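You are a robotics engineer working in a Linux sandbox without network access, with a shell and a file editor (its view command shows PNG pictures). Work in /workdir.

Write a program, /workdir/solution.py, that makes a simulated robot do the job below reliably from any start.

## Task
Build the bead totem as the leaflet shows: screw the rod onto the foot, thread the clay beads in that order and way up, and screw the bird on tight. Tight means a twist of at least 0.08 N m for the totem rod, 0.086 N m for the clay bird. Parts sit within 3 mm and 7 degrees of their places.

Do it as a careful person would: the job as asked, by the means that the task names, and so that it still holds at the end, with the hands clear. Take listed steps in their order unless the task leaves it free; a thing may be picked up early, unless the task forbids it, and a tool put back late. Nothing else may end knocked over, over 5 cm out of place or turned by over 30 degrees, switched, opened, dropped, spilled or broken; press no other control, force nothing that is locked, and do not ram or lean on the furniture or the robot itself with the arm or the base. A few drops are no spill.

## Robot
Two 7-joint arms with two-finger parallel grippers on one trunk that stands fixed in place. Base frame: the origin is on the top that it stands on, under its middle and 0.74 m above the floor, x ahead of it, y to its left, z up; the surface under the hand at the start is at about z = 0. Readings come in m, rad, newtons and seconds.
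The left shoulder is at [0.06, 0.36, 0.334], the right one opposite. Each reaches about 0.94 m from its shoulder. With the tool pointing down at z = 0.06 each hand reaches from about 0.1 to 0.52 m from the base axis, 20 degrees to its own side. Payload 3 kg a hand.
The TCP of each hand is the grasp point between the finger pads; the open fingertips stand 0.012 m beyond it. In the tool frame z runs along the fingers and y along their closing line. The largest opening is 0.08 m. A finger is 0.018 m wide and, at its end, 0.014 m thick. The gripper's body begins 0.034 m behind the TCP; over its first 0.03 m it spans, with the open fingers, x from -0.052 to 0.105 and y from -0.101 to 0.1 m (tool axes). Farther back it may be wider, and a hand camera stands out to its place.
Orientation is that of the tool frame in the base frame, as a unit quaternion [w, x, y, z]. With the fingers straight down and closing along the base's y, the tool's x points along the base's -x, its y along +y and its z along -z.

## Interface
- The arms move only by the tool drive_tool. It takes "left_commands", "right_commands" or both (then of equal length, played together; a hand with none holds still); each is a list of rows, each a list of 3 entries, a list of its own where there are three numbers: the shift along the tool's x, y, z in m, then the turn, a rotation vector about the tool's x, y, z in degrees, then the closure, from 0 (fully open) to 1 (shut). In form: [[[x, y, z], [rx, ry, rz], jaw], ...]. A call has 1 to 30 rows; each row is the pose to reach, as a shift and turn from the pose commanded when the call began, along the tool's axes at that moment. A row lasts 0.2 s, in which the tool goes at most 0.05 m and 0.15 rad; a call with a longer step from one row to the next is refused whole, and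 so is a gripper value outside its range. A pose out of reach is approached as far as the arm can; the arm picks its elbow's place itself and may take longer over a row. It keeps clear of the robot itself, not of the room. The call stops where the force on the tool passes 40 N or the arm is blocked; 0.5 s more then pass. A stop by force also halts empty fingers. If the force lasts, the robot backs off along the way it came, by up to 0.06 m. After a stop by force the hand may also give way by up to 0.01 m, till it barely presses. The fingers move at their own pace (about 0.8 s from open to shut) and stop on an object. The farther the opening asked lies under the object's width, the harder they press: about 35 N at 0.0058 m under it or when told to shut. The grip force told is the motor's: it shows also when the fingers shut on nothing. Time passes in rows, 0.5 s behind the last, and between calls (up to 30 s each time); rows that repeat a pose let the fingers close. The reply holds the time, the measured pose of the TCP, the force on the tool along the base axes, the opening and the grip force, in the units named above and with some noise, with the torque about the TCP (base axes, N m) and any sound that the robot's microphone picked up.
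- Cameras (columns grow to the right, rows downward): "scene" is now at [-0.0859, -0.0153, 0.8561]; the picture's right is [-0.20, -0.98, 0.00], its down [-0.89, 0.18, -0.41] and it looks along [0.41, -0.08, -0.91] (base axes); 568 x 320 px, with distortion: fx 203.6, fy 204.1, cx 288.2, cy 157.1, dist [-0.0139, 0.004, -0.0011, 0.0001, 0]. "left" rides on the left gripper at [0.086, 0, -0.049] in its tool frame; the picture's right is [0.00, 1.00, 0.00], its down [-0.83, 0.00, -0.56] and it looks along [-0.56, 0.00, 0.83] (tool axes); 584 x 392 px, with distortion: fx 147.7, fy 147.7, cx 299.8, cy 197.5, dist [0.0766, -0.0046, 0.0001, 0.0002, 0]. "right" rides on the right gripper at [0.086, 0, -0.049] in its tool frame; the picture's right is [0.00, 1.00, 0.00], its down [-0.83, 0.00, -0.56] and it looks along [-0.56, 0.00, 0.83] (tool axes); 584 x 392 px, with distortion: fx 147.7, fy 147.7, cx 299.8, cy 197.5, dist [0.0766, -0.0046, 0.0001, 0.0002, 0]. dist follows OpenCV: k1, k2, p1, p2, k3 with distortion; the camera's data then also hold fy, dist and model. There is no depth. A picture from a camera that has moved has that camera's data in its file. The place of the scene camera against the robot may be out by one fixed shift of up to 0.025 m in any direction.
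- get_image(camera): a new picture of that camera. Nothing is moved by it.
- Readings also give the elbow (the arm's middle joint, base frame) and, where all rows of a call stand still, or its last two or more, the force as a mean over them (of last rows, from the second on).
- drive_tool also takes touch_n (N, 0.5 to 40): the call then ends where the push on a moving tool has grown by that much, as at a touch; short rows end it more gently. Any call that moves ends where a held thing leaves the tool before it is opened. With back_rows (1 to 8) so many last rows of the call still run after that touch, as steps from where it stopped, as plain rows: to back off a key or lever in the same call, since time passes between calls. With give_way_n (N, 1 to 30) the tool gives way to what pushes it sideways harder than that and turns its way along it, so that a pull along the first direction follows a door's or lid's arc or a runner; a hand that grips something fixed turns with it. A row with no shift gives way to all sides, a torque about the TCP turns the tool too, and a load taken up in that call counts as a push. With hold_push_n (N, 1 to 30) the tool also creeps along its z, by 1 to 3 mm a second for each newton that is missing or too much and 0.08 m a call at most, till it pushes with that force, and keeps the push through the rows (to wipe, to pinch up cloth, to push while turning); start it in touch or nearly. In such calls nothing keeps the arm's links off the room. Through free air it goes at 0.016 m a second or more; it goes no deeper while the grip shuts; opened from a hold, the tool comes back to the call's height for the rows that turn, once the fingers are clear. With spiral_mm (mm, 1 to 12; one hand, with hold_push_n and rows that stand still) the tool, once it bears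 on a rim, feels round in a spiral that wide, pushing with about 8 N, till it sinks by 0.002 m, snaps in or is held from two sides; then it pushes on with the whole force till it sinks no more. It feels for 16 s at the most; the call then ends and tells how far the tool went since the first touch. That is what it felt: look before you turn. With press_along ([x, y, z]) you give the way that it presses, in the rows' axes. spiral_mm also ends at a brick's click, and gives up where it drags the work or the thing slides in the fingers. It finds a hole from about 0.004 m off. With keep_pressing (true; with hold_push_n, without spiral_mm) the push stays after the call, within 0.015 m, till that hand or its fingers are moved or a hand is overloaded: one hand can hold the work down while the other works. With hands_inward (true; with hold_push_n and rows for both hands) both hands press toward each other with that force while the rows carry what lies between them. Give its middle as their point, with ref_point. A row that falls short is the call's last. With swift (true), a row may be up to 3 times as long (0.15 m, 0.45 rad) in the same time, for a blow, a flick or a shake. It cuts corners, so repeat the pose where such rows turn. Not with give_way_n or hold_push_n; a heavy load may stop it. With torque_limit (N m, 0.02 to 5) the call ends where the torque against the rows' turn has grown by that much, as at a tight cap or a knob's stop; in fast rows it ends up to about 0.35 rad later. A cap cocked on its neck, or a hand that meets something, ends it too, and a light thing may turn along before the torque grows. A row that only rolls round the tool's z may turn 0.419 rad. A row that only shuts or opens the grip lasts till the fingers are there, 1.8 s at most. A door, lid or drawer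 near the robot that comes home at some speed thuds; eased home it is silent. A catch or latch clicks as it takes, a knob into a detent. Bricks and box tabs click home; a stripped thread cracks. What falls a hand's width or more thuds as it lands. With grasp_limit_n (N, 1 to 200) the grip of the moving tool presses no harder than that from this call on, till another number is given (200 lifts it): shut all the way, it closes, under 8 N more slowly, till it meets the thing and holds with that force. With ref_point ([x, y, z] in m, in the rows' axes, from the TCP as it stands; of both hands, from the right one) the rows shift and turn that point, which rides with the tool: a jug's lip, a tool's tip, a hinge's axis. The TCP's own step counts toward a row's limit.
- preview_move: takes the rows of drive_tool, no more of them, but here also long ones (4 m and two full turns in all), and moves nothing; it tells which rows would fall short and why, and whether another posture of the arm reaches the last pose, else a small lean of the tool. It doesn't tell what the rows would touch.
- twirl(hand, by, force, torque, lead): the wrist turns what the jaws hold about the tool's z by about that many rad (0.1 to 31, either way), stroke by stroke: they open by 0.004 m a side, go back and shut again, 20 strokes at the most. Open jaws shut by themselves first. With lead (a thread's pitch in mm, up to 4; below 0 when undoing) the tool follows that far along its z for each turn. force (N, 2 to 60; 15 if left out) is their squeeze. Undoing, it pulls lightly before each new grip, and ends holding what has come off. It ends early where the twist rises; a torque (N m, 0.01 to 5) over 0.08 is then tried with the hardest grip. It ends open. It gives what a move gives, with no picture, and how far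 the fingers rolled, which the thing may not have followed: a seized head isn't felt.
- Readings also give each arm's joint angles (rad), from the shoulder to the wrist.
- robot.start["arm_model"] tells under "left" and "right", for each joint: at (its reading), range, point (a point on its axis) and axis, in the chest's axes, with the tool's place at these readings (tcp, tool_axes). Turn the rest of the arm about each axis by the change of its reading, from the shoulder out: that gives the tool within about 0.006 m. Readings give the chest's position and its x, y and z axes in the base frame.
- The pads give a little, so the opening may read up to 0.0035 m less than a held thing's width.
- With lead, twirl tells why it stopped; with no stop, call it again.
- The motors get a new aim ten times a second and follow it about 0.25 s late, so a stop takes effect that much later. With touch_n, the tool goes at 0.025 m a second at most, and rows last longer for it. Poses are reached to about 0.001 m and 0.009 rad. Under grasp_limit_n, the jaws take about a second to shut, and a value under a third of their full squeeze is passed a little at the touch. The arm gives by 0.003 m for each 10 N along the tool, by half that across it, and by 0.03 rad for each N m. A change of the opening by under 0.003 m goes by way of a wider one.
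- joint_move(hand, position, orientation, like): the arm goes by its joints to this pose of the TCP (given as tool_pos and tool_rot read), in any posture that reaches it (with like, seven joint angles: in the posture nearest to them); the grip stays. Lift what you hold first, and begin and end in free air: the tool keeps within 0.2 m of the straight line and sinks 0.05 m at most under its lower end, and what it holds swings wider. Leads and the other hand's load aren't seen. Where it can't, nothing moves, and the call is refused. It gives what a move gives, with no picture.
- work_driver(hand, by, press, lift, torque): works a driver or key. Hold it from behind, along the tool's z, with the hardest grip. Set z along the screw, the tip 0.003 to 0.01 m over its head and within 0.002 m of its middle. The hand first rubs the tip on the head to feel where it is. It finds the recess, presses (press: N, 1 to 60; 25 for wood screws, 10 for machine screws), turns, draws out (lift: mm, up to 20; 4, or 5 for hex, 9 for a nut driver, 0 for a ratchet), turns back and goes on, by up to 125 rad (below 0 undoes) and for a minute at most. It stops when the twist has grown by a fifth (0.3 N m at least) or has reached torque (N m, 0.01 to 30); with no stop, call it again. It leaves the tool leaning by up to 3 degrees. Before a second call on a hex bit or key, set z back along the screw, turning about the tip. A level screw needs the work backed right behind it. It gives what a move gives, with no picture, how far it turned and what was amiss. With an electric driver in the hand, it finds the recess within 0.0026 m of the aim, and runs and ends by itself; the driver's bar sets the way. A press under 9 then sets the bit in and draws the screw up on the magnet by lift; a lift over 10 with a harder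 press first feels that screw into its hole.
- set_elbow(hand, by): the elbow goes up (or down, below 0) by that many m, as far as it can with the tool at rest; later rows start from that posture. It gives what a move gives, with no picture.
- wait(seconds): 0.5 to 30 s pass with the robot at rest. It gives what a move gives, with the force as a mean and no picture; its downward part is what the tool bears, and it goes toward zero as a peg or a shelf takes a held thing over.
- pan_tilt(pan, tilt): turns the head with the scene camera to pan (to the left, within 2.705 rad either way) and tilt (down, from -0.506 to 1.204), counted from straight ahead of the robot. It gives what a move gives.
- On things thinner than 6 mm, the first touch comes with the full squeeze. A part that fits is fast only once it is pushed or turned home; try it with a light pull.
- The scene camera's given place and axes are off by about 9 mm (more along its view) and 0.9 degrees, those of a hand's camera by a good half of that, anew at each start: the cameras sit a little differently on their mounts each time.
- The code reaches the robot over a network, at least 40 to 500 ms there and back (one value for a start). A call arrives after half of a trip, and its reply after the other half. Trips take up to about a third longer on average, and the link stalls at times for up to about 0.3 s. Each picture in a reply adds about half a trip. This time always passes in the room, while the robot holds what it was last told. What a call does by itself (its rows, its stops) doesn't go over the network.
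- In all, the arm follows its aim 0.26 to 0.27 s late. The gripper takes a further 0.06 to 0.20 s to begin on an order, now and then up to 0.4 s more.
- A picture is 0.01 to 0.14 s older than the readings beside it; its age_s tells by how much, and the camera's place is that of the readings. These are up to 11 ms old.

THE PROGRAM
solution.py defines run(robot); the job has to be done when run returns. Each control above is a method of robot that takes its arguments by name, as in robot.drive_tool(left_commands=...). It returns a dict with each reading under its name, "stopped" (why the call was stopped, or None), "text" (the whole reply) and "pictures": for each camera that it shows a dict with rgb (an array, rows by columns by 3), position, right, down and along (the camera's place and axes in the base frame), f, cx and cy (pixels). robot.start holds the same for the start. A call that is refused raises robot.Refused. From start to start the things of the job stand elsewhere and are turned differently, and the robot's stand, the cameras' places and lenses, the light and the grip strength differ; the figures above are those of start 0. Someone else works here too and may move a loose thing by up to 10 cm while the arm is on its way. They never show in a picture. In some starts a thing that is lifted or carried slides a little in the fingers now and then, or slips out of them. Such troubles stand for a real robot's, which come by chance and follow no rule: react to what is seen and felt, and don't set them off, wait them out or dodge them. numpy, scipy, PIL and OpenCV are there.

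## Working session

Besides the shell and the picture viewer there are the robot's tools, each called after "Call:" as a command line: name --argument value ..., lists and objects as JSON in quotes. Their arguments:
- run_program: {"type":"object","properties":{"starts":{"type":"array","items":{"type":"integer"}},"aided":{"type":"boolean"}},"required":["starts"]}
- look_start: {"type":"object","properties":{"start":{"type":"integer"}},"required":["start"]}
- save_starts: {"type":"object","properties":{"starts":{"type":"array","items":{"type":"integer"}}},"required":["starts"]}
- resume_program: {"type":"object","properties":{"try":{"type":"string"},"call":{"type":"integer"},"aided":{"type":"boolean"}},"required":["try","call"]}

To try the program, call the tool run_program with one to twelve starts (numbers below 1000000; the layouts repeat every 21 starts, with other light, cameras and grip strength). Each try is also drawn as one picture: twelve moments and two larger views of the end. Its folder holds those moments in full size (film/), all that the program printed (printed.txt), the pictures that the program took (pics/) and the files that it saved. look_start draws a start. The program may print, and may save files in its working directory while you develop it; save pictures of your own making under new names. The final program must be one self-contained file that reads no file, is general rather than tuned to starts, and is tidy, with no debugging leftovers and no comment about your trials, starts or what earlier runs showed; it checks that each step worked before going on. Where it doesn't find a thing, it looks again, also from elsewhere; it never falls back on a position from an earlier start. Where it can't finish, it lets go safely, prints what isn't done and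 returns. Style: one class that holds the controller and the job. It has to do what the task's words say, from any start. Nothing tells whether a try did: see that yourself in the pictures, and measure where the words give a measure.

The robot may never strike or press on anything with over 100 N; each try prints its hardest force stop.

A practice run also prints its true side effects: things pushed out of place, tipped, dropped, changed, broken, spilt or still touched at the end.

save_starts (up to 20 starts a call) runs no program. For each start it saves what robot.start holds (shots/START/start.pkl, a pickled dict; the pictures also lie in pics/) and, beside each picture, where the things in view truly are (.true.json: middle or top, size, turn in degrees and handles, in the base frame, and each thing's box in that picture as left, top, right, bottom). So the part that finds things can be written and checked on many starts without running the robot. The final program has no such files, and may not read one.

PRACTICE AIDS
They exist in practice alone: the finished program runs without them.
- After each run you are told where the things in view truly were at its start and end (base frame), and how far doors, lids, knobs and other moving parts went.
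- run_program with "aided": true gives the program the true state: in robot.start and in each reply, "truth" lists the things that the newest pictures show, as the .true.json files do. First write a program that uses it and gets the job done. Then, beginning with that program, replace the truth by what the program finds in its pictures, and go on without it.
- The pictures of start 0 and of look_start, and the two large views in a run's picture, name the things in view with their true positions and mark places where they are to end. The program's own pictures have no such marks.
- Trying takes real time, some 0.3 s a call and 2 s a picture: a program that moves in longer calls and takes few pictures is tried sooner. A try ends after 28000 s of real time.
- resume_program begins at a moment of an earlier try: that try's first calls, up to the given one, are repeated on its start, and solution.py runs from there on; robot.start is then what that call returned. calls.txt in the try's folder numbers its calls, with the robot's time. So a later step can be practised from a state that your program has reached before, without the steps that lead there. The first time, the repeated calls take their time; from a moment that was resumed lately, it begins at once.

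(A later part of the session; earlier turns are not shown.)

Call:
run_program --starts '[9,14]' --aided true

```text
start 9: the program ran to its end; ended at 410 s after 248 calls; force stops 0; side effects: none; picture: runs/008_start9/film.png
truly, at the start (base frame, m): clay drum bead middle [0.347, -0.222, 0.01], turned 174.0 degrees; clay ball bead middle [0.287, 0.052, 0.015], turned -28.0 degrees; clay flower bead middle [0.167, 0.054, 0.008], turned -94.0 degrees; clay bowl bead middle [0.318, 0.155, 0.011], turned -91.0 degrees; clay barrel bead middle [0.351, 0.006, 0.009], turned 94.0 degrees; clay block bead middle [0.253, -0.251, 0.01], turned 98.0 degrees; clay wheel bead middle [0.142, -0.122, 0.008], turned 54.0 degrees; clay cone bead middle [0.396, -0.323, 0.012], turned 6.0 degrees; totem rod middle [0.32, -0.39, 0.107], turned 180.0 degrees; clay bird middle [0.424, -0.152, 0.023], turned -79.0 degrees; leaflet middle [0.579, -0.03, 0.133], turned -84.0 degrees; totem foot middle [0.28, -0.1, 0.022], turned -90.0 degrees
truly, at the end (base frame, m): clay drum bead middle [0.347, -0.222, 0.01], turned 174.0 degrees; clay ball bead middle [0.24, 0.119, 0.015], turned -32.0 degrees; clay flower bead middle [0.167, 0.054, 0.008], turned -94.0 degrees; clay bowl bead middle [0.318, 0.155, 0.011], turned -91.0 degrees; clay barrel bead middle [0.351, 0.006, 0.009], turned 94.0 degrees; clay block bead middle [0.253, -0.251, 0.01], turned 98.0 degrees; clay wheel bead middle [0.142, -0.122, 0.008], turned 54.0 degrees; clay cone bead middle [0.396, -0.323, 0.012], turned 6.0 degrees; totem rod middle [0.32, -0.39, 0.107], turned 180.0 degrees; clay bird middle [0.424, -0.152, 0.023], turned -79.0 degrees; totem foot middle [0.28, -0.1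, 0.022], turned -90.0 degrees; leaflet middle [0.579, -0.03, 0.133], turned -84.0 degrees; thumb nut middle [0.288, 0.285, 0.008], turned -180.0 degrees; thumb nut middle [0.225, 0.295, 0.008], turned -180.0 degrees

start 14: the program ran to its end; ended at 348 s after 216 calls; force stops 0; side effects: none; picture: runs/008_start14/film.png
truly, at the start (base frame, m): clay drum bead middle [0.346, -0.188, 0.01], turned -61.0 degrees; clay ball bead middle [0.338, 0.139, 0.015], turned -115.0 degrees; clay flower bead middle [0.141, -0.121, 0.008], turned 137.0 degrees; clay bowl bead middle [0.245, 0.135, 0.011], turned 147.0 degrees; clay barrel bead middle [0.401, -0.002, 0.009], turned -75.0 degrees; clay block bead middle [0.42, -0.107, 0.01], turned 148.0 degrees; clay wheel bead middle [0.145, 0.025, 0.008], turned -106.0 degrees; clay cone bead middle [0.062, -0.145, 0.012], turned 167.0 degrees; totem rod middle [0.32, -0.34, 0.107], turned 180.0 degrees; clay bird middle [0.448, 0.195, 0.023], turned -126.0 degrees; leaflet middle [0.58, -0.105, 0.133], turned -93.0 degrees; totem foot middle [0.28, -0.05, 0.022], turned -90.0 degrees
truly, at the end (base frame, m): clay drum bead middle [0.346, -0.188, 0.01], turned -61.0 degrees; clay ball bead middle [0.428, 0.108, 0.015], turned -112.0 degrees; clay flower bead middle [0.141, -0.121, 0.008], turned 137.0 degrees; clay bowl bead middle [0.245, 0.135, 0.011], turned 147.0 degrees; clay barrel bead middle [0.401, -0.002, 0.009], turned -75.0 degrees; clay block bead middle [0.42, -0.107, 0.01], turned 148.0 degrees; clay wheel bead middle [0.145, 0.025, 0.008], turned -106.0 degrees; clay cone bead middle [0.062, -0.145, 0.012], turned 167.0 degrees; totem rod middle [0.32, -0.34, 0.107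], turned 180.0 degrees; clay bird middle [0.448, 0.195, 0.023], turned -126.0 degrees; totem foot middle [0.28, -0.05, 0.022], turned -90.0 degrees; leaflet middle [0.58, -0.105, 0.133], turned -93.0 degrees; thumb nut middle [0.288, 0.335, 0.008], turned -180.0 degrees; thumb nut middle [0.225, 0.345, 0.008], turned -180.0 degrees
```

```bash
cd /workdir; for R in $(ls -d runs/* | tail -2); do echo $R; grep -E "REFUSED|stopped|no way| T " $R/log.txt | cut -c1-250; done; head -24 $R/log.txt | cut -c1-200
```

```text
runs/008_start14
        T ball [0.428, 0.108, 0.015] -112.0 0
  REFUSED joint_move right it found no way there; nothing moved
  REFUSED joint_move right it found no way there; nothing moved
  REFUSED joint_move right it found no way there; nothing moved
no way flower 1.5707963267948966
no way flower 2.5
  REFUSED joint_move left it found no way there; nothing moved
  REFUSED joint_move left it found no way there; nothing moved
  REFUSED joint_move left it found no way there; nothing moved
  REFUSED joint_move left it found no way there; nothing moved
  REFUSED joint_move left it found no way there; nothing moved
  REFUSED joint_move left it found no way there; nothing moved
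no way wheel 0
no way wheel 1.5707963267948966
no way wheel 2.5
no way cone 0
no way cone 1.5707963267948966
no way cone 2.5
no way cone 4
runs/008_start9
        T ball [0.24, 0.119, 0.015] -32.0 0
no way block 0
no way block 1.5707963267948966
no way block 2.5
  REFUSED joint_move right it found no way there; nothing moved
  REFUSED joint_move right it found no way there; nothing moved
  REFUSED joint_move right it found no way there; nothing moved
  REFUSED joint_move left it found no way there; nothing moved
  REFUSED joint_move left it found no way there; nothing moved
  REFUSED joint_move left it found no way there; nothing moved
#1 1.4 _run_code/<module>/move l [0.544, -0.0056, 0.3697] F [-0.56, 0.01, 0.4] o 0.0802 0.1 
#2 2.8 _run_code/<module>/move r [0.4209, -0.4577, 0.3706] F [-0.6, 0.18, 0.17] o 0.08 0.1 
#3 4.4 park/travel r [0.4143, -0.5776, 0.4397] F [0.2, -0.1, 0.1] o 0.08 0.1 
#4 7.3 park/travel l [0.4141, 0.5774, 0.4397] F [-1.0, 0.0, -0.3] o 0.0802 0.1 
#5 9.0 travel l [0.3994, 0.3997, 0.3295] F [0.1, 0.3, 0.0] o 0.0802 0.0 
(array([-0.4611, -0.4958,  0.3252,  2.5086,  0.1052,  1.3669, -0.2274]), array([-0.0169, -0.0072,  0.0188,  0.0044,  0.0068, -0.0039, -0.0066]))
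#6 10.1 _run_module_as_main/_run_code/<module> l [0.3997, 0.4001, 0.3298] F [-0.03, -0.23, -0.1] o 0.0802 0.0 
#8 12.8 travel l [0.3297, 0.0998, 0.3002] F [0.1, 0.4, -0.2] o 0.0802 0.1 
(array([ 0.4624, -0.5651,  0.323 ,  2.7023,  0.1484,  0.9162,  0.5699]), array([-0.0054,  0.0001,  0.005 , -0.0023,  0.0036,  0.0038,  0.0011]))
#9 14.0 _run_module_as_main/_run_code/<module> l [0.3299, 0.1, 0.3001] F [-0.23, 0.18, -0.32] o 0.0802 0.0 
#11 16.2 travel l [0.3001, 0.0997, 0.3002] F [-0.5, -0.2, 0.0] o 0.0802 0.0 
(array([ 0.7923, -0.0928,  0.0213,  2.2428,  0.0197,  1.6895,  0.0226]), array([-0.0403, -0.0012,  0.0417,  0.0002, -0.0007, -0.0005, -0.0016]))
#12 17.4 _run_module_as_main/_run_code/<module> l [0.3001, 0.0999, 0.3002] F [0.16, -0.3, -0.13] o 0.0802 0.1 
#14 19.9 travel l [0.3298, 0.1602, 0.2701] F [0.2, -0.8, -0.5] o 0.0802 0.0 
(array([ 0.8477, -0.606 , -0.2193,  2.8075, -0.1547,  0.9346, -0.9864]), array([-0.0167,  0.    ,  0.0173,  0.0005,  0.0117, -0.0026, -0.0106]))
#15 21.1 _run_module_as_main/_run_code/<module> l [0.3299, 0.1601, 0.27] F [-0.02, 0.38, 0.08] o 0.0802 0.1 
#17 23.2 travel l [0.3799, 0.0799, 0.3003] F [-0.4, 0.4, -0.1] o 0.0802 0.0 
(array([ 1.159 , -0.427 , -0.345 ,  2.6163, -0.6112,  0.858 , -1.6578]), array([-0.035 ,  0.005 ,  0.034 , -0.0003,  0.0232, -0.005 , -0.0212]))
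#18 24.3 _run_module_as_main/_run_code/<module> l [0.38, 0.0801, 0.3001] F [-0.07, -0.06, 0.18] o 0.0802 0.1 
#20 27.7 travel l [0.3295, 0.05, 0.2702] F [0.2, -0.6, 0.2] o 0.0802 0.1 
(array([ 1.3608, -0.4676, -0.5499,  2.7068, -0.2727,  0.6941, -3.3253]), array([-0.0008, -0.0014,  0.0019,  0.0022, -0.0033, -0.0011, -0.0017]))
#21 28.9 _run_module_as_main/_run_code/<module> l [0.3296, 0.0501, 0.2701] F [0.08, -0.16, 0.0] o 0.0802 0.0 
#23 33.5 park/travel l [0.4141, 0.5773, 0.4399] F [0.0, -0.1, -0.4] o 0.0802 0.1 
#24 35.3 travel r [0.4, -0.4, 0.33] F [-0.3, -0.8, -0.7] o 0.08 0.0 
```

```bash
cd /workdir && ls && wc -l src/* dev/* && cat src/0_head.py src/1_geom.py src/2_shapes.py
```

```text
dev
pics
runs
shots
solution.py
src
start0
truth.txt
v
  100 src/0_head.py
   55 src/1_geom.py
   12 src/2_shapes.py
  166 src/3_plan.py
   75 src/4_move.py
   88 dev/base.py
   36 dev/cal1.py
   45 dev/devbase.py
   26 dev/e1.py
   17 dev/e2.py
   26 dev/e3.py
    7 dev/e4.py
   29 dev/e5.py
   27 dev/kin.py
   30 dev/mock.py
   16 dev/mont.py
   12 dev/ns.py
   29 dev/ov.py
   22 dev/t1.py
  818 total
"""Builds the bead totem: screws the rod onto the foot, threads the beads, screws the bird on.

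A pose is a 4 x 4 matrix in the base frame. The frame of a part lies in the middle of its
underside, with z up along its bore; the bird looks along its x. Lengths are in metres, except in
the outlines of the parts and of the robot, which are in millimetres.
"""
from types import SimpleNamespace

import cv2
import numpy as np
from scipy import ndimage
from scipy.optimize import least_squares
from scipy.spatial.transform import Rotation

HANDS = ("left", "right")
SIDE = {"left": 1, "right": -1}
OTHER = {"left": "right", "right": "left"}
UP = np.array([0.0, 0.0, 1.0])

# The beads as the leaflet orders them, from the bottom up.
BEADS = ("drum", "ball", "flower", "bowl", "barrel", "block", "wheel", "cone")

# Turned outlines as (radius, height) pairs, the way up that the leaflet shows.
PROFILES = {
    "drum": [(25, 0), (27, 3), (27, 17), (12, 20)],
    "ball": [(13.2, 0), (17.3, 5), (19.4, 10), (20, 15), (19.4, 20), (17.3, 25), (13.2, 30)],
    "flower": [(25, 0), (25, 16)],
    "bowl": [(12, 0), (24, 12), (24, 19), (10, 21)],
    "barrel": [(11, 0), (14, 6), (14, 12), (11, 18)],
    "block": [(22, 0), (22, 20)],
    "wheel": [(10, 0), (22, 3), (22, 13), (10, 16)],
    "cone": [(21, 0), (21, 8), (9, 24)],
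    "bird": [(32, 0), (32, 46)],
    "foot": [(68, 0), (68, 20), (35, 32)],
}
# Per part: the width between the pads and the height of the pads' middle above its underside.
GRIPS = {
    "drum": (0.054, 0.0108), "ball": (0.040, 0.015), "flower": (0.050, 0.0108),
    "bowl": (0.048, 0.015), "barrel": (0.028, 0.0108), "block": (0.032, 0.0108),
    "wheel": (0.044, 0.0108), "cone": (0.042, 0.0108), "bird": (0.026, 0.022),
    "rod": (0.008, 0.163),
}
FOOT_TOP, STUD_TOP = 0.032, 0.043
NUT_HEIGHT, ROD_LENGTH = 0.016, 0.191
LEAFLET_WIDTH, LEAFLET_DEPTH, LEAFLET_HEIGHT = 0.42, 0.19, 0.265
PITCH_MM = 1.0
TIGHT_NM = 0.12

PAD = np.array([0.0, 0.0, 0.003])  # middle of the finger pads in the tool frame
FULL_OPENING = 0.08
CARRY_N, PIVOT_N = 20.0, 4.0
LOWERING_TILT = np.radians(74)  # the hand and its camera then pass beside the rod
SAFE_Z = 0.29
PARKED = (-0.55, -0.45, 0.0, 2.25, 0.0, 1.35, -0.8)

# The arm's links as (length, offset, twist) and the distance from the wrist to the TCP.
LINKS = [(0, 0.334, 0), (0, 0, -90), (0, 0.316, 90), (0.0825, 0, 90), (-0.0825, 0.384, -90),
         (0, 0, 90), (0.088, 0, 90)]
WRIST_TO_TCP = 0.207
# Balls that cover the arm, as (link, x, y, z, radius); link 6 is the tool frame.
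ARM_BALLS = np.array(
    [(0, 0, 0, -250, 72), (0, 0, 0, -180, 66), (0, 0, -15, -115, 66), (0, 0, -70, 0, 68),
     (1, 0, 0, 0, 66), (1, 0, 0, 70, 68), (1, 0, -115, 15, 66), (1, 0, -180, 0, 64),
     (2, 0, 0, -80, 62), (2, 82, 55, 0, 62), (3, 0, 0, 0, 60), (3, 0, 0, 55, 62),
     (3, -82, 80, 0, 62), (4, 0, 0, -230, 60), (4, 0, 45, -180, 48), (4, 0, 78, -130, 38),
     (4, 0, 90, -75, 40), (4, 0, 80, 0, 56), (4, 0, 30, 0, 56), (5, 0, 0, 10, 54),
     (5, 45, 10, 0, 52), (5, 88, 42, 0, 52), (5, 88, 0, 0, 52), (5, 88, -35, 0, 50),
     (6, 0, 0, -130, 50), (6, 0, 65, -130, 30), (6, 0, -70, -110, 22), (6, 0, 0, -90, 35)]
    + [(6, 0, y, z, 27) for y in (-80, -55, -28, 0, 28, 55, 80) for z in (-56, -86)]
    + [(6, 91, 0, -65, 21), (6, 62, 0, -78, 14), (6, 40, 0, -87, 14),
       (6, -40, -7, -53, 17), (6, -40, 7, -53, 17), (6, -40, 0, -68, 21)], float)
# Balls that cover a finger, as (y beyond its pad, z, radius).
FINGER_BALLS = np.array([(7, 4, 11), (13, -12, 13), (14, -27, 15)], float)
# Balls that cover the camera post and the feet of the arms, in the base frame.
STAND_BALLS = np.array(
    [(0, 0, 15, 64), (0, 0, 55, 56)]
    + [(x, y, 100, 18) for x in range(-115, 66, 20) for y in (-12, 12)]
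    + [(-0.22 * z, 0, 100 + z, 32) for z in range(20, 660, 40)] + [(-120, 0, 840, 120)]
    + [(x, y, 45, 88) for x in (-20, 50) for y in (-360, 360)], float)


class TotemBuilder:
    """The controller and the job."""

    def __init__(self, robot):
        self.robot = robot
        self.now = robot.start
        self.random = np.random.default_rng(1)
        model = robot.start["arm_model"]
        self.limits = {hand: np.array(model[hand]["range"]).T for hand in HANDS}
        self.mount = {hand: np.array(model[hand]["point"][0][:2]) for hand in HANDS}
        self.jaw = dict.fromkeys(HANDS, 0.0)
        self.camera_error = {hand: np.eye(4) for hand in HANDS}
        self.shapes = self.make_shapes()
        self.places = {}  # poses of the things that stand on the table
        self.held = dict.fromkeys(HANDS)  # name and pose in the tool frame of what a hand holds
        self.mounted = []
        self.leaflets = []
        self.clutter = np.zeros((0, 4))

    # ------------------------------------------------------------------ geometry

    @staticmethod
    def frame(position=(0, 0, 0), turn=(0, 0, 0)):
        pose = np.eye(4)
        pose[:3, :3] = Rotation.from_rotvec(np.array(turn, float)).as_matrix()
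        pose[:3, 3] = position
        return pose

    @staticmethod
    def apply(pose, points):
        return np.asarray(points) @ pose[:3, :3].T + pose[:3, 3]

    @staticmethod
    def shifted(pose, shift):
        moved = np.array(pose)
        moved[..., :3, 3] += shift
        return moved

    @staticmethod
    def at_height(pose, z):
        moved = np.array(pose)
        moved[..., 2, 3] = z
        return moved

    @staticmethod
    def turn_of(pose):
        return Rotation.from_matrix(pose[..., :3, :3]).as_rotvec()

    @staticmethod
    def yaw_of(pose):
        return np.arctan2(pose[1, 0], pose[0, 0])

    @staticmethod
    def tilt_of(pose):
        return np.arccos(np.clip(pose[2, 2], -1, 1))

    def about(self, point, turn):
        """The motion that turns about a point."""
        return self.frame(point, turn) @ self.frame(-np.asarray(point))

    def pointing(self, position, yaw, tilt=0.0):
        """A tool pose with the camera toward yaw and the fingers tilted that way from straight down."""
        return (self.frame(position, yaw * UP) @ self.frame(turn=(np.pi, 0, 0))
                @ self.frame(turn=(0, tilt, 0)))

    def between(self, start, goal, share):
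        """The pose on the way on which the middle of the pads goes straight."""
        pad = self.frame(PAD)
        step = np.linalg.inv(start @ pad) @ goal @ pad
        part = np.zeros_like(step) + np.eye(4)
        part[..., :3, :3] = Rotation.from_rotvec(share * self.turn_of(step)).as_matrix()
        part[..., :3, 3] = share * step[..., :3, 3]
        return start @ pad @ part @ self.frame(-PAD)

    @staticmethod
    def make_shapes():
        """Per part, the corner points of the convex pieces that it is made of."""
        angles = np.linspace(0, 2 * np.pi, 40, endpoint=False)

        def turned(profile):
            return np.array([(r * np.cos(a), r * np.sin(a), z) for r, z in profile for a in angles])

        shapes = {name: [turned(profile)] for name, profile in PROFILES.items()}
        shapes["rod"] = [turned([(13, 0), (13, 16)]), turned([(4, 16), (4, 177)]), turned([(3, 177), (3, 191)])]
        return {name: [piece / 1000 for piece in pieces] for name, pieces in shapes.items()}
```

```bash
cd /workdir && cat src/3_plan.py src/4_move.py
```

```text
    # ------------------------------------------------------------------ arm model and planning

    def link_frames(self, hand, joints):
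        """The frames of all links for each row of joint angles, and the Jacobians."""
        side = -SIDE[hand]
        signs = np.array([side, 1, side, -1, side, -1, side])
        angles = np.atleast_2d(joints) * signs + [0, 0, 0, 0, 0, np.pi, np.pi]
        pose, frames = self.frame((*self.mount[hand], 0)), []
        for (length, offset, twist), angle in zip(LINKS, angles.T):
            spin = np.tile(np.eye(4), (len(angle), 1, 1))
            spin[:, 0, 0] = spin[:, 1, 1] = np.cos(angle)
            spin[:, 1, 0], spin[:, 0, 1], spin[:, 2, 3] = np.sin(angle), -np.sin(angle), offset
            cos, sin = np.cos(np.radians(twist)), np.sin(np.radians(twist))
            bend = np.array([[1, 0, 0, length], [0, cos, -sin, 0], [0, sin, cos, 0], [0, 0, 0, 1]])
            pose = pose @ bend @ spin
            frames.append(pose)
        frames = np.stack(frames, 1)
        frames[:, 6, :3, 3] += WRIST_TO_TCP * frames[:, 6, :3, 2]
        axes = frames[:, :, :3, 2] * signs[:, None]
        levers = frames[:, 6:, :3, 3] - frames[:, :, :3, 3]
        return frames, np.concatenate([np.cross(axes, levers), axes], 2).transpose(0, 2, 1)

    def solve(self, hand, joints, goals, rounds=4):
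        """Joint angles that reach the goals with the least change, as the arm itself picks them."""
        joints = np.array(joints, float, ndmin=2)
        for _ in range(rounds):
            frames, jacobian = self.link_frames(hand, joints)
            tool = frames[:, 6]
            miss = np.hstack([(goals - tool)[:, :3, 3],
                              self.turn_of(goals[..., :3, :3] @ tool[:, :3, :3].transpose(0, 2, 1))])
            back = jacobian.transpose(0, 2, 1)
            step = (back @ np.linalg.solve(jacobian @ back + 1e-4 * np.eye(6), miss[..., None]))[..., 0]
            joints += step * np.minimum(1, 0.4 / (abs(step).max(1, keepdims=True) + 1e-9))
        return joints, abs(miss).max(1) < 1e-3

    def arm_balls(self, hand, joints, opening):
        """Middles and radii of the balls that cover the arm; the six of the fingers come last."""
        fingers = [(6, 0, side * (500 * opening + y), z, r) for y, z, r in FINGER_BALLS for side in (1, -1)]
        balls = np.vstack([ARM_BALLS, fingers])
        frames = self.link_frames(hand, joints)[0][:, balls[:, 0].astype(int)]
        middles = np.einsum("nbij,bj->nbi", frames[..., :3, :3], balls[:, 1:4] / 1000) + frames[..., :3, 3]
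        return middles, balls[:, 4] / 1000

    def columns(self, skip=()):
        """What stands on the table, as upright cylinders (x, y, radius, height)."""
        columns = list(self.clutter)
        things = {name: pose for name, pose in self.places.items() if name not in skip}
        if "totem" not in skip:
            things.update({name: self.seat(name) for name in self.mounted})
        for name, pose in things.items():
            for piece in self.shapes[name]:
                points = self.apply(pose, piece)
                middle = (points.min(0) + points.max(0))[:2] / 2
                columns.append((*middle, np.linalg.norm(points[:, :2] - middle, axis=1).max(), points[:, 2].max()))
        return np.array(columns).reshape(-1, 4)

    def room_distance(self, points, skip=()):
        """The distance from each point to the nearest thing on the table."""
        nearest = np.ones(points.shape[:-1])
        for x, y, radius, height in self.columns(skip):
            beside = np.hypot(points[..., 0] - x, points[..., 1] - y) - radius
            above = points[..., 2] - height
            nearest = np.minimum(nearest, np.hypot(beside.clip(0), above.clip(0))
                                 + np.maximum(beside, above).clip(None, 0))
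        for pose in self.leaflets:
            x, y, z = np.moveaxis(self.apply(np.linalg.inv(pose), points), -1, 0)
            face = (z * LEAFLET_DEPTH - x * LEAFLET_HEIGHT) / np.hypot(LEAFLET_DEPTH, LEAFLET_HEIGHT)
            wedge = np.max([face, x - LEAFLET_DEPTH, z - LEAFLET_HEIGHT], 0).clip(0)
            nearest = np.minimum(nearest, np.hypot(wedge, (abs(y) - LEAFLET_WIDTH / 2).clip(0)) - 0.008)
        return nearest

    def clearance(self, hand, joints, opening, skip=()):
        """For each row of joint angles, the least room left beyond the safety margins."""
        def gaps(middles, radii, others, other_radii):
            squares = ((middles ** 2).sum(-1)[..., None] + (others ** 2).sum(-1)[..., None, :]
                       - 2 * middles @ np.swapaxes(others, -1, -2))
            return (np.sqrt(squares.clip(0)) - radii[:, None] - other_radii).min((1, 2))

        balls, radii = self.arm_balls(hand, joints, opening)
        link = np.append(ARM_BALLS[:, 0], [7] * 6)
        moving, outer, gripper = link >= 2, link >= 5, link >= 6
        forearm = (link == 4) & (np.append(ARM_BALLS[:, 3], [0] * 6) < 0)
        padded = radii + np.select([link == 7, link == 6], [0.002, 0.003], 0.015)
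        other, other_radii = self.arm_balls(OTHER[hand], self.joints(OTHER[hand]), FULL_OPENING)
        if "other hand" in skip:
            other, other_radii = other[:, ~gripper], other_radii[~gripper]
        room = [(self.room_distance(balls[:, moving], skip) - padded[moving]).min(1),
                (balls[..., 2] - padded)[:, moving & (link < 7)].min(1),
                gaps(balls[:, moving], padded[moving] + 0.008, STAND_BALLS[:, :3] / 1000, STAND_BALLS[:, 3] / 1000),
                gaps(balls[:, moving], radii[moving] + 0.02, other, other_radii),
                gaps(balls[:, outer], radii[outer] + 0.01, balls[:, ~moving], radii[~moving]),
                gaps(balls[:, gripper], radii[gripper], balls[:, forearm], radii[forearm]) * 2]
        if self.held[hand] and "load" not in skip:
            name, grip = self.held[hand]
            corners = self.apply(grip, np.vstack(self.shapes[name])[::7])
            tools = self.link_frames(hand, joints)[0][:, 6]
            load = corners @ tools[:, :3, :3].transpose(0, 2, 1) + tools[:, None, :3, 3]
            room.append(np.minimum(self.room_distance(load, skip), load[..., 2]).min(1) - 0.01)
        return np.min(room, 0)

    def joint_room(self, hand, joints):
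        low, high = self.limits[hand]
        return np.minimum(joints - low, high - joints).min(-1)

    def postures(self, hand, goals, count):
        """Several postures for each goal: the index of the goal and the joint angles of each."""
        index = np.repeat(np.arange(len(goals)), count)
        reach = (goals[:, :2, 3] - WRIST_TO_TCP * goals[:, :2, 2] - self.mount[hand])[index]
        swing = np.tile(np.linspace(-1.3, 1.3, count), len(goals))
        seeds = self.random.normal([0, 0.2, 0, 2.2, 0, 1.0, -0.8], [0.1, 0.4, 0.1, 0.2, 0.7, 0.4, 1.5], (len(index), 7))
        seeds[:, 0] += swing - SIDE[hand] * np.arctan2(reach[:, 1], reach[:, 0])
        seeds[:, 2] -= swing
        joints, reached = self.solve(hand, seeds, goals[index], 30)
        middle = self.limits[hand].mean(0)
        joints = (joints - middle + np.pi) % (2 * np.pi) - np.pi + middle
        usable = reached & (self.joint_room(hand, joints) > 0.05)
        return index[usable], joints[usable]

    def rate_routes(self, hand, routes, opening, skip=(), count=8):
        """The ways in which the arm can follow routes of tool poses, the best first."""
        routes = np.array(routes)
        index, first = self.postures(hand, routes[:, 0], count)
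        joints, clear, slack = first, np.ones(len(index)), np.ones(len(index))
        stops = [routes[:, 0]]
        for start, goal in zip(np.swapaxes(routes, 0, 1), np.swapaxes(routes, 0, 1)[1:]):
            step = np.linalg.inv(start) @ goal
            size = max(np.linalg.norm(step[:, :3, 3], axis=1).max() / 0.03,
                       np.linalg.norm(self.turn_of(step), axis=1).max() / 0.2)
            stops += [self.between(start, goal, share) for share in np.linspace(0, 1, int(size) + 2)[1:]]
        for stop in stops:
            if not len(index):
                return []
            before, (joints, reached) = joints, self.solve(hand, joints, stop[index])
            clear = np.minimum(clear, self.clearance(hand, joints, opening, skip))
            slack = np.min([slack, self.joint_room(hand, joints), joints[:, 3] - 0.65], 0)
            keep = reached & (clear > 0) & (slack > 0.05) & (abs(joints - before).max(1) < 0.55)
            index, first, joints, clear, slack = (values[keep] for values in (index, first, joints, clear, slack))
        costs = 4 * np.exp(-clear / 0.008) + 3 * np.exp(-slack / 0.15) + 0.25 * first[:, 2] ** 2
        return [SimpleNamespace(hand=hand, index=index[k], route=routes[index[k]], first=first[k],
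                                last=joints[k], cost=costs[k]) for k in np.argsort(costs)]

    def joint_path(self, hand, goal):
        """Postures that lead to the goal along clear straight lines in joint space, or None."""
        start, opening = self.joints(hand), self.opening(hand)
        needed = min(0.008, self.clearance(hand, np.array([start, goal]), opening).min() - 0.002)

        def clear(a, b):
            return self.clearance(hand, np.linspace(a, b, int(abs(b - a).max() / 0.04) + 2), opening).min() > needed

        if clear(start, goal):
            return [goal]
        low, high = self.limits[hand]
        spread = self.random.uniform(0.1, 0.8, (600, 1))
        vias = (start + (goal - start) * self.random.uniform(0, 1, (600, 1))
                + spread * self.random.normal(size=(600, 7))).clip(low + 0.1, high - 0.1)
        vias = vias[self.clearance(hand, vias, opening) > 0.02]
        vias = sorted(vias, key=lambda via: np.linalg.norm(via - start) + np.linalg.norm(via - goal))
        from_start, to_goal = [], []
        for via in vias[:150]:
            leaves, arrives = clear(start, via), clear(via, goal)
            if leaves and arrives:
                return [via, goal]
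            from_start += [via] * bool(leaves)
            to_goal += [via] * bool(arrives)
        return next(([a, b, goal] for a in from_start[:12] for b in to_goal[:12] if clear(a, b)), None)

    # ------------------------------------------------------------------ moving

    def tool(self, hand):
        w, x, y, z = self.now[hand + "_tool_rot"]
        return self.frame(self.now[hand + "_tool_pos"], Rotation.from_quat([x, y, z, w]).as_rotvec())

    def joints(self, hand):
        return np.array(self.now[hand + "_joint angles"])

    def opening(self, hand):
        return self.now[hand + "_opening"]

    def command(self, control, **arguments):
        """Calls a control of the robot and tells why it stopped, if it did."""
        self.now = getattr(self.robot, control)(**arguments)
        return self.now["stopped"]

    def row(self, hand, step):
        return [step[:3, 3].tolist(), np.degrees(self.turn_of(step)).tolist(), self.jaw[hand]]

    def move(self, hand, goal, speed=0.15, **options):
        """Moves the tool straight to a pose and lets it come to rest; tells why it stopped, if it did."""
        for _ in range(6):
            step = np.linalg.inv(self.tool(hand)) @ goal
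            size = max(np.linalg.norm(step[:3, 3]) / (0.2 * speed),
                       np.linalg.norm(self.turn_of(step)) / min(0.14, 0.05 + speed / 2))
            shares = np.linspace(0, 1, int(size) + 2)[1:]
            rows = [self.row(hand, self.between(np.eye(4), step, share)) for share in shares[:28]]
            stopped = self.command("drive_tool", **{hand + "_commands": rows + rows[-1:] * 2}, **options)
            if stopped or len(shares) <= 28:
                return stopped
        return "the pose is out of reach"

    def settle(self, hand, goal, within=0.0005, speed=0.1):
        """Moves to a pose and takes out what the arm leaves over sideways."""
        for _ in range(4):
            stopped = self.move(hand, goal, speed)
            tool = self.tool(hand)
            miss = (tool - goal)[:3, 3] * (1, 1, 0.4)
            if stopped or (np.linalg.norm(miss) < within and np.linalg.norm((tool - goal)[:3, 2]) < 0.012):
                break
        return stopped

    def set_jaw(self, hand, opening, force=200.0):
        self.jaw[hand] = float(np.clip(1 - opening / FULL_OPENING, 0, 1))
        self.command("drive_tool", **{hand + "_commands": [self.row(hand, np.eye(4))] * 2}, grasp_limit_n=force)

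    def joint_line(self, hand, goal, splits=2):
        """Goes to a posture by the joints, in shorter pieces where the robot refuses the whole."""
        pose = self.link_frames(hand, goal)[0][0, 6]
        x, y, z, w = Rotation.from_matrix(pose[:3, :3]).as_quat().tolist()
        try:
            self.command("joint_move", hand=hand, position=pose[:3, 3].tolist(), orientation=[w, x, y, z],
                         like=goal.tolist())
        except self.robot.Refused:
            return (splits > 0 and self.joint_line(hand, (self.joints(hand) + goal) / 2, splits - 1)
                    and self.joint_line(hand, goal, splits - 1))
        return abs(self.joints(hand) - goal).max() < 0.2

    def travel(self, hand, goal):
        """Takes the arm to a posture round everything known; tells whether it got there."""
        if abs(self.joints(hand) - goal).max() < 0.01:
            return True
        path = self.joint_path(hand, goal)
        return path is not None and all(self.joint_line(hand, joints) for joints in path)

    def enter(self, ways):
        """Travels to the start of the best of these ways that can be reached, and returns that way."""
        ways = sorted(ways, key=lambda way: way.cost + 0.15 * np.linalg.norm(way.first - self.joints(way.hand)))
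        return next((way for way in ways[:5] if self.travel(way.hand, way.first)), None)

    def park(self, hand):
        """Takes a hand up and out to its own side, clear of the work and of the other arm."""
        return self.travel(hand, np.array(PARKED))
```

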